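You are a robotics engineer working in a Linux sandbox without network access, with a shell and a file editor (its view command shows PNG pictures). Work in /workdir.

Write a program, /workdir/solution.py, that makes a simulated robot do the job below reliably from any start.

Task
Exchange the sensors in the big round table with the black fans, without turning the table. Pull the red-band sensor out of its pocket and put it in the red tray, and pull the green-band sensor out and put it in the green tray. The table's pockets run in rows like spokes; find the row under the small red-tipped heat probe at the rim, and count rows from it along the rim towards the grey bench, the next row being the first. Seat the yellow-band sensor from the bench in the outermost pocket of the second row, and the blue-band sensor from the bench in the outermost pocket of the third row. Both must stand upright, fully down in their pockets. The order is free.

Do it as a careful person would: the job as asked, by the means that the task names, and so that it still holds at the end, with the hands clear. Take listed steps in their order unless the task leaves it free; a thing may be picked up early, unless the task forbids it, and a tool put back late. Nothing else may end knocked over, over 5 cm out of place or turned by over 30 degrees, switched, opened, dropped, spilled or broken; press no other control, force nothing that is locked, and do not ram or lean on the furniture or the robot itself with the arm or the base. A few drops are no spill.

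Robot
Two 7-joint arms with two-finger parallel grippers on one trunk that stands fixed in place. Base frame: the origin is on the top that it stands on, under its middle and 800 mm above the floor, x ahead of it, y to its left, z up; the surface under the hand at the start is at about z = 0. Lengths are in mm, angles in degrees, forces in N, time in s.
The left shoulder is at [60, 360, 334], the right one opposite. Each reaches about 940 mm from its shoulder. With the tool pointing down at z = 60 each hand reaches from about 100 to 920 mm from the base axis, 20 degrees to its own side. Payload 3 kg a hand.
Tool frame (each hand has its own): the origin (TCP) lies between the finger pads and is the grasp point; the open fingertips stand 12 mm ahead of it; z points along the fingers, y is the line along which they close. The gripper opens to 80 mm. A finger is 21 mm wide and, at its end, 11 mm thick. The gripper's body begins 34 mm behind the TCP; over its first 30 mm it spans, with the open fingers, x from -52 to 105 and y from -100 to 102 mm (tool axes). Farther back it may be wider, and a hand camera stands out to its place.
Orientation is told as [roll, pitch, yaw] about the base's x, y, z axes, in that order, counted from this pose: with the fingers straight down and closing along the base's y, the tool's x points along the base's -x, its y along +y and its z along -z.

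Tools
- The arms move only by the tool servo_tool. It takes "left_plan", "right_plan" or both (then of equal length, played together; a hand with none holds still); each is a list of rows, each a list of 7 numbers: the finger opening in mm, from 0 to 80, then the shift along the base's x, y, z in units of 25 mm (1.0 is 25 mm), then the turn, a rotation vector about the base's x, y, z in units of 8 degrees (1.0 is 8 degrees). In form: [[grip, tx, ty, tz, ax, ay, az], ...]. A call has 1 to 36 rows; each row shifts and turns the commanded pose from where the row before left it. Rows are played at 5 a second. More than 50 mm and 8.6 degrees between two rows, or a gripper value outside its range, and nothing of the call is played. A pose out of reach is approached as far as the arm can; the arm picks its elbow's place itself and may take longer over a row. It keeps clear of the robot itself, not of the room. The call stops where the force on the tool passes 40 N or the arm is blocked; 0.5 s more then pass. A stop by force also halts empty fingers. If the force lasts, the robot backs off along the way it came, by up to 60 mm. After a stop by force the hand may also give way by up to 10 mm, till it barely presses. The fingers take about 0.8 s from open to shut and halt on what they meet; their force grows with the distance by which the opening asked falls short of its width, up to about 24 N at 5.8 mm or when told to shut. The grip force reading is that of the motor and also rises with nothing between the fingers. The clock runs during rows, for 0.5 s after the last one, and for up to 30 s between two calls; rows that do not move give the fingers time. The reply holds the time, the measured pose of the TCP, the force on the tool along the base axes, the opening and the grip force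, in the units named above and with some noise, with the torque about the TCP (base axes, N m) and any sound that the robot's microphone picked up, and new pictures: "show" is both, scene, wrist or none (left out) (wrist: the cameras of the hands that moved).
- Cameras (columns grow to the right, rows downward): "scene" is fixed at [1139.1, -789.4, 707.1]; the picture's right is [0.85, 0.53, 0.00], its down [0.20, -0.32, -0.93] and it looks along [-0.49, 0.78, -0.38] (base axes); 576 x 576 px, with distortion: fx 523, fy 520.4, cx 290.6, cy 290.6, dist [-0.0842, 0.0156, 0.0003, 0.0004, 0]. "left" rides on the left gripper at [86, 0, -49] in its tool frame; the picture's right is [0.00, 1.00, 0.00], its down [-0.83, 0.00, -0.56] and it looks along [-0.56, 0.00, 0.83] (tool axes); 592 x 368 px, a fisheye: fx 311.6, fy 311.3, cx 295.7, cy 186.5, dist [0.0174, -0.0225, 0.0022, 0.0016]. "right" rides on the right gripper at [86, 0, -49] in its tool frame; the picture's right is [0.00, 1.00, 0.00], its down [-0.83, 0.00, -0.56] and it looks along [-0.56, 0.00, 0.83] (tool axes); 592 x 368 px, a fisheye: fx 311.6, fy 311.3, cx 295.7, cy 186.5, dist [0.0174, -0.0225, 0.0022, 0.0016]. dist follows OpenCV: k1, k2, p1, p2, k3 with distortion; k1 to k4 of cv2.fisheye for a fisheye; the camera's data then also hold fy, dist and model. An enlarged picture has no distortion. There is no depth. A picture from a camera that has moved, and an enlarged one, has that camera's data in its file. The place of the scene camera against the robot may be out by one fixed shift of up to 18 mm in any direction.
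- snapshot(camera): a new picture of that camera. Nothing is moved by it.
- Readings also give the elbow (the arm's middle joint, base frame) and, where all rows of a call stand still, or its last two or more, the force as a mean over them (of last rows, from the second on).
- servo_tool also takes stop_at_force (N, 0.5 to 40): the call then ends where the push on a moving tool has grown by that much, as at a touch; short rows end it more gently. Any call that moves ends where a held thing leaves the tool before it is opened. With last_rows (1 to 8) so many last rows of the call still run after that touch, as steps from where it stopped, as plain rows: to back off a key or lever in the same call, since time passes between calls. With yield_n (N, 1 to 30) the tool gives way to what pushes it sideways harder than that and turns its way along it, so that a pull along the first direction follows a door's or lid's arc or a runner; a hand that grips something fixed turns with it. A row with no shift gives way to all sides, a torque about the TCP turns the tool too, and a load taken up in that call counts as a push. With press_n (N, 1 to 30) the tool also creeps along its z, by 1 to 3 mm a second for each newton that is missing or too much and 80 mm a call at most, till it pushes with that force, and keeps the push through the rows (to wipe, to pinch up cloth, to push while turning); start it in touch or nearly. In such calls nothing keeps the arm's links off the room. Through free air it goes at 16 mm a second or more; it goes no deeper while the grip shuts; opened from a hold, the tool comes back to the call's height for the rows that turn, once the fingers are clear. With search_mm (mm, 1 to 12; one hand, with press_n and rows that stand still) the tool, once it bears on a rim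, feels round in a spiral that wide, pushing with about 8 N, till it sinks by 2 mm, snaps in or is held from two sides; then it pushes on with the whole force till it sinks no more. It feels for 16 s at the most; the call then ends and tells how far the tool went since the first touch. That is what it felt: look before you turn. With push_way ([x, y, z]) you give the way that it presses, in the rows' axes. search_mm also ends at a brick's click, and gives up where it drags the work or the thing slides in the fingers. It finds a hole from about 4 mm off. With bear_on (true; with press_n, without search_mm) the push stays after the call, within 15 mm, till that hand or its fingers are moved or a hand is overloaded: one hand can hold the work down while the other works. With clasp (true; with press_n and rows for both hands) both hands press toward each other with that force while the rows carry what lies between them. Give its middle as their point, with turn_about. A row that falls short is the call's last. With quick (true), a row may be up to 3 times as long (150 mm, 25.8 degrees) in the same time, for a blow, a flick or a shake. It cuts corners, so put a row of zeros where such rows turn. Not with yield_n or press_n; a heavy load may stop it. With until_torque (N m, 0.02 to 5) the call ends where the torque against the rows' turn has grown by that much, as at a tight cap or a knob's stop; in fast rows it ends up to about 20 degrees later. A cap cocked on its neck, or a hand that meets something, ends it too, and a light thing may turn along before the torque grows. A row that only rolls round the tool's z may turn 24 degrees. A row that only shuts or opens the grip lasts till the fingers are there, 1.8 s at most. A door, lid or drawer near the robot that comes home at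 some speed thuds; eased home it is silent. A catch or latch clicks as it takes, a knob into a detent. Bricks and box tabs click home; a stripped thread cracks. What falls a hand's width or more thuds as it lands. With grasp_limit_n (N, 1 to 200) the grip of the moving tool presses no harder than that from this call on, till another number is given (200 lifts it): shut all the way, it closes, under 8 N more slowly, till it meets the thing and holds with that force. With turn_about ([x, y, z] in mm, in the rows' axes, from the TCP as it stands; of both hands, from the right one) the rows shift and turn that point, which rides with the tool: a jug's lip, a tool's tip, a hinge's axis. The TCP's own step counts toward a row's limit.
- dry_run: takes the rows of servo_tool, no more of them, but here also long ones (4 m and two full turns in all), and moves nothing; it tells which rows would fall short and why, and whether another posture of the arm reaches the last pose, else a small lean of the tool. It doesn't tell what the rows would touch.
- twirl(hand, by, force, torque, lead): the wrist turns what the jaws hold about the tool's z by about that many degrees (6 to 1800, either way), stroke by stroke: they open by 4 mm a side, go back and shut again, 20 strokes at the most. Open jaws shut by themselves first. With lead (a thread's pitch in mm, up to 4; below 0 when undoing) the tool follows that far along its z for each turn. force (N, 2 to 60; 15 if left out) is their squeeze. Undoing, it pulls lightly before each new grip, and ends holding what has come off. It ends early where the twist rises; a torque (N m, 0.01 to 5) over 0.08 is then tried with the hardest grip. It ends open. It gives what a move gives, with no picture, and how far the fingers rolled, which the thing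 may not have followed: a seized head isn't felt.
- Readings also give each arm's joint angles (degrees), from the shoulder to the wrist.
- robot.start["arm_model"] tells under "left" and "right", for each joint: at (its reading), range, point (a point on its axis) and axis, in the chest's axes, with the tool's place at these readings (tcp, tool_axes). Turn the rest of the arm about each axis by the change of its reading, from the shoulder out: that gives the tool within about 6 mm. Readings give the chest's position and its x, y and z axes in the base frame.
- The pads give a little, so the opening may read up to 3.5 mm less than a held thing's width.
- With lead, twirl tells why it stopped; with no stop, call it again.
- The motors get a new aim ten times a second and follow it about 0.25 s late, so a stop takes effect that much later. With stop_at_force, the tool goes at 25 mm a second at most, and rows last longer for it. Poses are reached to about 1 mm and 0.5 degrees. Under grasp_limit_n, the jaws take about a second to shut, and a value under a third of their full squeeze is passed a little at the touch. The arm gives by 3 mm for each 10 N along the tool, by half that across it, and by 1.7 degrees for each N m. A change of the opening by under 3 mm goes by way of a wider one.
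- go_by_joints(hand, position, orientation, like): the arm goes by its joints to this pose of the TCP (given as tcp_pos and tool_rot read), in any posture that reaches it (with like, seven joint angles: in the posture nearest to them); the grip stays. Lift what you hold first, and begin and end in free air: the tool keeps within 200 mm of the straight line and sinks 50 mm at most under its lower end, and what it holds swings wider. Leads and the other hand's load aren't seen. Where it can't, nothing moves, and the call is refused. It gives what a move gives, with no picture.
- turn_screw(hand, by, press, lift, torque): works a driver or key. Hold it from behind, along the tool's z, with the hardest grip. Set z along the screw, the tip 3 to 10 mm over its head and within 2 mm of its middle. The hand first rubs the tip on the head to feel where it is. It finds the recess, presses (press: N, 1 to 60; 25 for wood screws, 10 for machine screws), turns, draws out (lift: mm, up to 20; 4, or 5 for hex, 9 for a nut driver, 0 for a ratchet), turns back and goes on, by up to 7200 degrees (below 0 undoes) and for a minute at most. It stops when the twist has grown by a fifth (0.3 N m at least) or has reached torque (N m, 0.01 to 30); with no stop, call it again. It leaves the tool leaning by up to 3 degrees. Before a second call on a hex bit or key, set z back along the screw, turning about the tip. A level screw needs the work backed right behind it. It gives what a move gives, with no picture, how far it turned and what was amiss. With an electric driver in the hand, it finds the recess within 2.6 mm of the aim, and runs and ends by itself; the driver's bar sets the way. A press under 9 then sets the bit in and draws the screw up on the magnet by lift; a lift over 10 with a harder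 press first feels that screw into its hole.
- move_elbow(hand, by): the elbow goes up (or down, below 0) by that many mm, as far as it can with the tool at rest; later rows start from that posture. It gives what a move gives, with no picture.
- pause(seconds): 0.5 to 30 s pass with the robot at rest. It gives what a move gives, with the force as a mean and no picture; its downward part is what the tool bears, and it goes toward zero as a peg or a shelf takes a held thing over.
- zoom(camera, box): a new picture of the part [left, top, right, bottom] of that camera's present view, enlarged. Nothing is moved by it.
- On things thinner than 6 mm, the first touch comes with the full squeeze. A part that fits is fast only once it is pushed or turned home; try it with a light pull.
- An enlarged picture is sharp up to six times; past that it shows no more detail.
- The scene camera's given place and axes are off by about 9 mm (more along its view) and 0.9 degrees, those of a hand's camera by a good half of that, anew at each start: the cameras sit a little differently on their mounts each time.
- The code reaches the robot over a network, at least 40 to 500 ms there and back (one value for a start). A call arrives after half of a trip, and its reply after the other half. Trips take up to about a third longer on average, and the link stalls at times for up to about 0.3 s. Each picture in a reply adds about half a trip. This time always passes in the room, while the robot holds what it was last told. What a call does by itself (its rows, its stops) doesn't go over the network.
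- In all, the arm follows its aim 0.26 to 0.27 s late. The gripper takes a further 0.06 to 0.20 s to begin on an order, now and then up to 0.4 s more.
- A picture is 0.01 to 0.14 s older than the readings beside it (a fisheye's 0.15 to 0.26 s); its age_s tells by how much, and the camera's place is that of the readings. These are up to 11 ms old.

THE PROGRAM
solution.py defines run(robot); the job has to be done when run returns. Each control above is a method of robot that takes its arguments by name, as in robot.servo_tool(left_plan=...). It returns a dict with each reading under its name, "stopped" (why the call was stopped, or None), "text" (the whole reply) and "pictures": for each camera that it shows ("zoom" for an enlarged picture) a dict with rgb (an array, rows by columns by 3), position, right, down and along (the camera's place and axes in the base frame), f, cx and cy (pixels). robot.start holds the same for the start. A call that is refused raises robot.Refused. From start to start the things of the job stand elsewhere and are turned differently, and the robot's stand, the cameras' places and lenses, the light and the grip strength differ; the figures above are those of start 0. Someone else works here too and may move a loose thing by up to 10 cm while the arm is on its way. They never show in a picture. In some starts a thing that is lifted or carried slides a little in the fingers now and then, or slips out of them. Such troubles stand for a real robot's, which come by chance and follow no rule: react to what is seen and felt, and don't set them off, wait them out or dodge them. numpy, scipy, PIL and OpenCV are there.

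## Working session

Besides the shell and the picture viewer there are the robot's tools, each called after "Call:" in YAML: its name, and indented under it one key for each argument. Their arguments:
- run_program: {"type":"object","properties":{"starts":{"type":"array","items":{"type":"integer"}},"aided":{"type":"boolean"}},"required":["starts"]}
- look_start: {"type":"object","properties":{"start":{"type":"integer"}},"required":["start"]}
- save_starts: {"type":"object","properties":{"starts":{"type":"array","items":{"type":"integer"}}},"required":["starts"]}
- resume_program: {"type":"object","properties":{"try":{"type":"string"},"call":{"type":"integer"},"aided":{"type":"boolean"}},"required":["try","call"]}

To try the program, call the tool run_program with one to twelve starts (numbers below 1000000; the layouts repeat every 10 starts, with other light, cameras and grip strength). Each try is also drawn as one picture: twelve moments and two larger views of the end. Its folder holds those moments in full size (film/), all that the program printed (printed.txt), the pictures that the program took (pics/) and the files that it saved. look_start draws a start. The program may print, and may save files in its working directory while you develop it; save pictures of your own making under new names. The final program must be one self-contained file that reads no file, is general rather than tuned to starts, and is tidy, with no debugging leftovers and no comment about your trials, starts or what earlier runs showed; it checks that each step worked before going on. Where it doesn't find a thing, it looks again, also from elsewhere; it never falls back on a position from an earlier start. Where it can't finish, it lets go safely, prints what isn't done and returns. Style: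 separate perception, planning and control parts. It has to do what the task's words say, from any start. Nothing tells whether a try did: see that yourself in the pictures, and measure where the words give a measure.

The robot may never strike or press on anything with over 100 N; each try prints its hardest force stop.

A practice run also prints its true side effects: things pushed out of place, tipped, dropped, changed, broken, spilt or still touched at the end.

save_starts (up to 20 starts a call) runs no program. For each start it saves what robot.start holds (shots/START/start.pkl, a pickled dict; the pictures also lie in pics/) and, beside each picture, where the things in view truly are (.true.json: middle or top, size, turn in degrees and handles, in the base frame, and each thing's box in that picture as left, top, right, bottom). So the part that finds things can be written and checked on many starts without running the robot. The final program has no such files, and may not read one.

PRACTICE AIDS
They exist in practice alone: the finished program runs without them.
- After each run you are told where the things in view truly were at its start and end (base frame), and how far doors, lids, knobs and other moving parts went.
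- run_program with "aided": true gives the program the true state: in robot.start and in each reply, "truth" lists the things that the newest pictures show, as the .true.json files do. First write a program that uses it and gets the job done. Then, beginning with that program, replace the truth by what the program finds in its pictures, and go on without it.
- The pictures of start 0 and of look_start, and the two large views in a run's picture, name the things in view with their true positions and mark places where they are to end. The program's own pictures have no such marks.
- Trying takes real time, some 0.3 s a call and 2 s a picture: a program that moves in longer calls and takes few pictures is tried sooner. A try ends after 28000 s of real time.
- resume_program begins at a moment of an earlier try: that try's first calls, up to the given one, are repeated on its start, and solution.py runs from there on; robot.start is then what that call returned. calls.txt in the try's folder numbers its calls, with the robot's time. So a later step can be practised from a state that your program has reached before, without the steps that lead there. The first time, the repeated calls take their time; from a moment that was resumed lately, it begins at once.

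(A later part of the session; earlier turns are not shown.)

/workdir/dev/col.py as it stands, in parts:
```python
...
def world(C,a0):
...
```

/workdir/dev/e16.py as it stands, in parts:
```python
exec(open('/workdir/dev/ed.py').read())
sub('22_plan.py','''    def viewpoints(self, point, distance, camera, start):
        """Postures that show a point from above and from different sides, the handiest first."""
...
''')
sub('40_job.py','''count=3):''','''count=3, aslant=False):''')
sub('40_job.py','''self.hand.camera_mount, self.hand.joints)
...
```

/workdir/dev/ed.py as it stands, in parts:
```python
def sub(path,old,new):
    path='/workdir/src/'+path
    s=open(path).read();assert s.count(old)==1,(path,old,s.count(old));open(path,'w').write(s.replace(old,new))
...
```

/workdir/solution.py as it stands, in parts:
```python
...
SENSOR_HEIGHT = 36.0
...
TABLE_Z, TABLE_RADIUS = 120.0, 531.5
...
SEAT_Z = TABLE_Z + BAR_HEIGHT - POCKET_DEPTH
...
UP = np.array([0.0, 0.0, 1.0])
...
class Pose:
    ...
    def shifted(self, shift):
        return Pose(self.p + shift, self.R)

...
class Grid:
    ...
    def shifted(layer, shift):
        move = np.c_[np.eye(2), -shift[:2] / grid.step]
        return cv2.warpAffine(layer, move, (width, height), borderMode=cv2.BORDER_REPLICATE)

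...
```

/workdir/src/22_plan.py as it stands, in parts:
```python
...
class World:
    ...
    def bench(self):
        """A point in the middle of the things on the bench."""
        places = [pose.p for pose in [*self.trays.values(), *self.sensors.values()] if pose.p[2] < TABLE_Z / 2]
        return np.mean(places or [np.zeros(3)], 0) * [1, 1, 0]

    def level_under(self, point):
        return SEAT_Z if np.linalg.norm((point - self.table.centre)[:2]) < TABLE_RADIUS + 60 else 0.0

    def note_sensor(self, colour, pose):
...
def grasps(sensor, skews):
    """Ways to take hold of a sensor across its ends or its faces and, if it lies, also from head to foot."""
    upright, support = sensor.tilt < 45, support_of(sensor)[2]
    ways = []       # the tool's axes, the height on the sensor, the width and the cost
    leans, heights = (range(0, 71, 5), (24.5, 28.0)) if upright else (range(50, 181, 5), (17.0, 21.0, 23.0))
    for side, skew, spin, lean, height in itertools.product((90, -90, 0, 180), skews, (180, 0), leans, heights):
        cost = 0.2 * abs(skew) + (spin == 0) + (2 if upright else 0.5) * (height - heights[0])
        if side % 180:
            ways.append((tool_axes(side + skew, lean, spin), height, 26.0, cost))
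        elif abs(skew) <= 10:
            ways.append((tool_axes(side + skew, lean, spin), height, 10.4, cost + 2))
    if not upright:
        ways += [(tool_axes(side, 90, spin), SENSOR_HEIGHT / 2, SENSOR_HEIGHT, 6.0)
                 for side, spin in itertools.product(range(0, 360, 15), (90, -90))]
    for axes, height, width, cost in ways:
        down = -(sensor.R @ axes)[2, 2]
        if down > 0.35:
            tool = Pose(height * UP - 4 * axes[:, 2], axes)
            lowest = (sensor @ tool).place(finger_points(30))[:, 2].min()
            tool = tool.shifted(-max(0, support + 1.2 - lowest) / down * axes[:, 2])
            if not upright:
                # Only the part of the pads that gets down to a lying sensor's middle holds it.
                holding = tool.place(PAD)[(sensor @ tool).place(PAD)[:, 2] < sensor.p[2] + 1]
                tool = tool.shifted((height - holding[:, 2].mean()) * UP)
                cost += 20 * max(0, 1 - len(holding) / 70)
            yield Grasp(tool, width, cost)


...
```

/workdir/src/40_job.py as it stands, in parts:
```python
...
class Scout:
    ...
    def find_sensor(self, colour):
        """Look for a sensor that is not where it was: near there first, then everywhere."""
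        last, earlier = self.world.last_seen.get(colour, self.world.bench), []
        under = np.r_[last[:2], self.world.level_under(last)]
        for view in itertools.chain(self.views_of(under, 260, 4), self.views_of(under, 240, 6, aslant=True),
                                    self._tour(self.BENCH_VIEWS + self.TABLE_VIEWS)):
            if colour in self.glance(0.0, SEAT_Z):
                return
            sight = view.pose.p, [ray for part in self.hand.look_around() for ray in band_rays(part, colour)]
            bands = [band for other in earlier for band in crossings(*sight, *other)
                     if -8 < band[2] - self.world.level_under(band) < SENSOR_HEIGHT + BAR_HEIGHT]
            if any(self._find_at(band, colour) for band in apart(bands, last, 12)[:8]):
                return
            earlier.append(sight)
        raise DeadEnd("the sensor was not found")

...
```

View /workdir/dev/a.png

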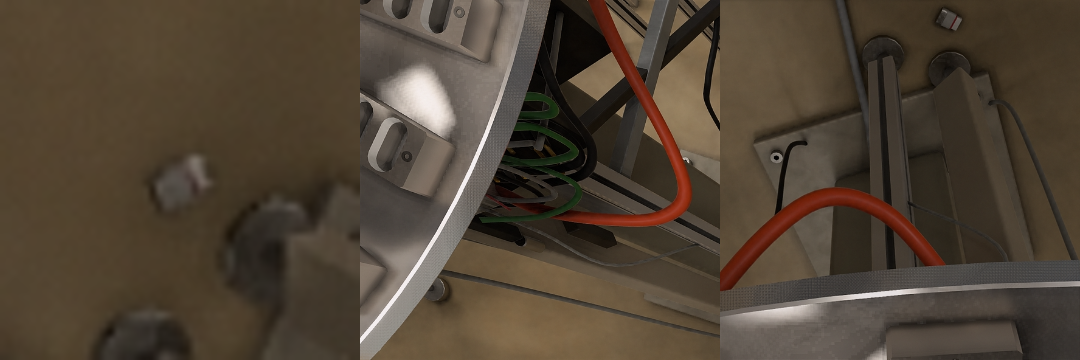

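```bash
cd /workdir && python3 - <<'EOF'
import sys; sys.path.insert(0,'/workdir/dev')
from ed import *
sub('22_plan.py','''    def level_under(self, point):
        return SEAT_Z if np.linalg.norm((point - self.table.centre)[:2]) < TABLE_RADIUS + 60 else 0.0
''','''    def level_under(self, point, margin=60.0):
        """The level of the pockets for a point over the table or within a margin of it, else that of the bench."""
        return SEAT_Z if np.linalg.norm((point - self.table.centre)[:2]) < TABLE_RADIUS + margin else 0.0
''')
sub('40_job.py','self.world.level_under(band) < SENSOR_HEIGHT','self.world.level_under(band, 15.0) < SENSOR_HEIGHT')
sub('22_plan.py','''                tool = tool.shifted((height - holding[:, 2].mean()) * UP)
''','''                if not len(holding):
                    continue
                tool = tool.shifted((height - holding[:, 2].mean()) * UP)
''')
EOF
python3 dev/lint.py && cat src/*.py > solution.py && python3 -m py_compile solution.py && diff dev/final_v1.py solution.py; cp solution.py dev/final_v2.py; OMP_NUM_THREADS=1 python3 -W error dev/t48.py 20 24 | cut -c1-150
```

```text
unused run
unused numpy
no doc: []
1910
986,987c986,988
<     def level_under(self, point):
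<         return SEAT_Z if np.linalg.norm((point - self.table.centre)[:2]) < TABLE_RADIUS + 60 else 0.0
---
>     def level_under(self, point, margin=60.0):
>         """The level of the pockets for a point over the table or within a margin of it, else that of the bench."""
>         return SEAT_Z if np.linalg.norm((point - self.table.centre)[:2]) < TABLE_RADIUS + margin else 0.0
1119a1121,1122
>                 if not len(holding):
>                     continue
1626c1629
<                      if -8 < band[2] - self.world.level_under(band) < SENSOR_HEIGHT + BAR_HEIGHT]
---
>                      if -8 < band[2] - self.world.level_under(band, 15.0) < SENSOR_HEIGHT + BAR_HEIGHT]
21 red [506. 194.   6.] 26.0 17 h0 l0 U room12 [19, 14, 0, 144, 0, 22, -38] 1 | h0 l0 U room14 [36, 7, 0, 155, 0, 18, 16] 1 2
22 red [384. 250.   6.] 26.0 17 h90 l0 U room12 [8, 2, 12, 164, -2, 14, -37] 1 | h0 l0 U room14 [26, 25, 0, 124, 0, 31, 38] 1 3
20 red [306. 191.   6.] 26.0 17 h-172 l10 F room12 [49, -5, -15, 170, 14, 23, 29] 1 | h0 l0 U room13 [30, 24, 0, 124, 0, 32, -52] 1 10
23 red [496. 550.   6.] 26.0 17 h0 l0 U room11 [-24, 17, 0, 139, 0, 24, -163] 1 | h0 l0 U room14 [21, 7, 0, 154, 0, 19, -25] 1 2
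Exception ignored in: <_io.FileIO name='dev/t14.py' mode='rb' closefd=True>
Traceback (most recent call last):
  File "/workdir/dev/t48.py", line 2, in <module>
    exec(open('dev/t14.py').read().split("if __name__")[0])
ResourceWarning: unclosed file <_io.TextIOWrapper name='dev/t14.py' mode='r' encoding='UTF-8'>
Exception ignored in: <_io.FileIO name='dev/off.py' mode='rb' closefd=True>
Traceback (most recent call last):
  File "<string>", line 1, in <module>
ResourceWarning: unclosed file <_io.TextIOWrapper name='dev/off.py' mode='r' encoding='UTF-8'>
Exception ignored in: <_io.FileIO name='/workdir/src/00_head.py' mode='rb' closefd=True>
Traceback (most recent call last):
  File "<string>", line 3, in <genexpr>
ResourceWarning: unclosed file <_io.TextIOWrapper name='/workdir/src/00_head.py' mode='r' encoding='UTF-8'>
Exception ignored in: <_io.FileIO name='/workdir/src/10_camera.py' mode='rb' closefd=True>
Traceback (most recent call last):
  File "<string>", line 3, in <genexpr>
ResourceWarning: unclosed file <_io.TextIOWrapper name='/workdir/src/10_camera.py' mode='r' encoding='UTF-8'>
Exception ignored in: <_io.FileIO name='/workdir/src/12_sensor.py' mode='rb' closefd=True>
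Traceback (most recent call last):
  File "<string>", line 3, in <genexpr>
ResourceWarning: unclosed file <_io.TextIOWrapper name='/workdir/src/12_sensor.py' mode='r' encoding='UTF-8'>
Exception ignored in: <_io.FileIO name='/workdir/src/14_table.py' mode='rb' closefd=True>
Traceback (most recent call last):
  File "<string>", line 3, in <genexpr>
ResourceWarning: unclosed file <_io.TextIOWrapper name='/workdir/src/14_table.py' mode='r' encoding='UTF-8'>
Exception ignored in: <_io.FileIO name='/workdir/src/16_bench.py' mode='rb' closefd=True>
Traceback (most recent call last):
  File "<string>", line 3, in <genexpr>
ResourceWarning: unclosed file <_io.TextIOWrapper name='/workdir/src/16_bench.py' mode='r' encoding='UTF-8'>
Exception ignored in: <_io.FileIO name='/workdir/src/20_arm.py' mode='rb' closefd=True>
Traceback (most recent call last):
  File "<string>", line 3, in <genexpr>
ResourceWarning: unclosed file <_io.TextIOWrapper name='/workdir/src/20_arm.py' mode='r' encoding='UTF-8'>
Exception ignored in: <_io.FileIO name='/workdir/src/22_plan.py' mode='rb' closefd=True>
Traceback (most recent call last):
  File "<string>", line 3, in <genexpr>
ResourceWarning: unclosed file <_io.TextIOWrapper name='/workdir/src/22_plan.py' mode='r' encoding='UTF-8'>
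Exception ignored in: <_io.FileIO name='/workdir/src/30_control.py' mode='rb' closefd=True>
Traceback (most recent call last):
  File "<string>", line 3, in <genexpr>
ResourceWarning: unclosed file <_io.TextIOWrapper name='/workdir/src/30_control.py' mode='r' encoding='UTF-8'>
Exception ignored in: <_io.FileIO name='/workdir/src/40_job.py' mode='rb' closefd=True>
Traceback (most recent call last):
  File "<string>", line 3, in <genexpr>
ResourceWarning: unclosed file <_io.TextIOWrapper name='/workdir/src/40_job.py' mode='r' encoding='UTF-8'>
Exception ignored in: <_io.FileIO name='shots/0/start.pkl' mode='rb' closefd=True>
Traceback (most recent call last):
  File "<string>", line 2, in <module>
ResourceWarning: unclosed file <_io.BufferedReader name='shots/0/start.pkl'>
Exception ignored in: <_io.FileIO name='/workdir/shots/1/pics/000_scene.true.json' mode='rb' closefd=True>
Traceback (most recent call last):
  File "<string>", line 13, in truth
ResourceWarning: unclosed file <_io.TextIOWrapper name='/workdir/shots/1/pics/000_scene.true.json' mode='r' encoding='UTF-8'>
Exception ignored in: <_io.FileIO name='/workdir/shots/0/pics/000_scene.true.json' mode='rb' closefd=True>
Traceback (most recent call last):
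  File "<string>", line 13, in truth
ResourceWarning: unclosed file <_io.TextIOWrapper name='/workdir/shots/0/pics/000_scene.true.json' mode='r' encoding='UTF-8'>
Exception ignored in: <_io.FileIO name='/workdir/shots/1/pics/000_left.true.json' mode='rb' closefd=True>
Traceback (most recent call last):
  File "<string>", line 13, in truth
ResourceWarning: unclosed file <_io.TextIOWrapper name='/workdir/shots/1/pics/000_left.true.json' mode='r' encoding='UTF-8'>
Exception ignored in: <_io.FileIO name='/workdir/shots/0/pics/000_left.true.json' mode='rb' closefd=True>
Traceback (most recent call last):
  File "<string>", line 13, in truth
ResourceWarning: unclosed file <_io.TextIOWrapper name='/workdir/shots/0/pics/000_left.true.json' mode='r' encoding='UTF-8'>
Exception ignored in: <_io.FileIO name='/workdir/shots/1/pics/000_right.true.json' mode='rb' closefd=True>
Traceback (most recent call last):
  File "<string>", line 13, in truth
ResourceWarning: unclosed file <_io.TextIOWrapper name='/workdir/shots/1/pics/000_right.true.json' mode='r' encoding='UTF-8'>
Exception ignored in: <_io.FileIO name='/workdir/shots/0/pics/000_right.true.json' mode='rb' closefd=True>
Traceback (most recent call last):
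  File "<string>", line 13, in truth
ResourceWarning: unclosed file <_io.TextIOWrapper name='/workdir/shots/0/pics/000_right.true.json' mode='r' encoding='UTF-8'>
Exception ignored in: <_io.FileIO name='/workdir/shots/2/pics/000_scene.true.json' mode='rb' closefd=True>
Traceback (most recent call last):
  File "<string>", line 13, in truth
ResourceWarning: unclosed file <_io.TextIOWrapper name='/workdir/shots/2/pics/000_scene.true.json' mode='r' encoding='UTF-8'>
Exception ignored in: <_io.FileIO name='/workdir/shots/2/pics/000_left.true.json' mode='rb' closefd=True>
Traceback (most recent call last):
  File "<string>", line 13, in truth
ResourceWarning: unclosed file <_io.TextIOWrapper name='/workdir/shots/2/pics/000_left.true.json' mode='r' encoding='UTF-8'>
Exception ignored in: <_io.FileIO name='/workdir/shots/2/pics/000_right.true.json' mode='rb' closefd=True>
Traceback (most recent call last):
  File "<string>", line 13, in truth
ResourceWarning: unclosed file <_io.TextIOWrapper name='/workdir/shots/2/pics/000_right.true.json' mode='r' encoding='UTF-8'>
Exception ignored in: <_io.FileIO name='/workdir/shots/3/pics/000_scene.true.json' mode='rb' closefd=True>
Traceback (most recent call last):
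  File "<string>", line 13, in truth
ResourceWarning: unclosed file <_io.TextIOWrapper name='/workdir/shots/3/pics/000_scene.true.json' mode='r' encoding='UTF-8'>
Exception ignored in: <_io.FileIO name='/workdir/shots/3/pics/000_left.true.json' mode='rb' closefd=True>
Traceback (most recent call last):
  File "<string>", line 13, in truth
ResourceWarning: unclosed file <_io.TextIOWrapper name='/workdir/shots/3/pics/000_left.true.json' mode='r' encoding='UTF-8'>
Exception ignored in: <_io.FileIO name='/workdir/shots/3/pics/000_right.true.json' mode='rb' closefd=True>
Traceback (most recent call last):
  File "<string>", line 13, in truth
ResourceWarning: unclosed file <_io.TextIOWrapper name='/workdir/shots/3/pics/000_right.true.json' mode='r' encoding='UTF-8'>
Exception ignored in: <function Pool.__del__ at 0x7f9b7f098540>
Traceback (most recent call last):
ResourceWarning: unclosed running multiprocessing pool <multiprocessing.pool.Pool state=RUN pool_size=2>
```

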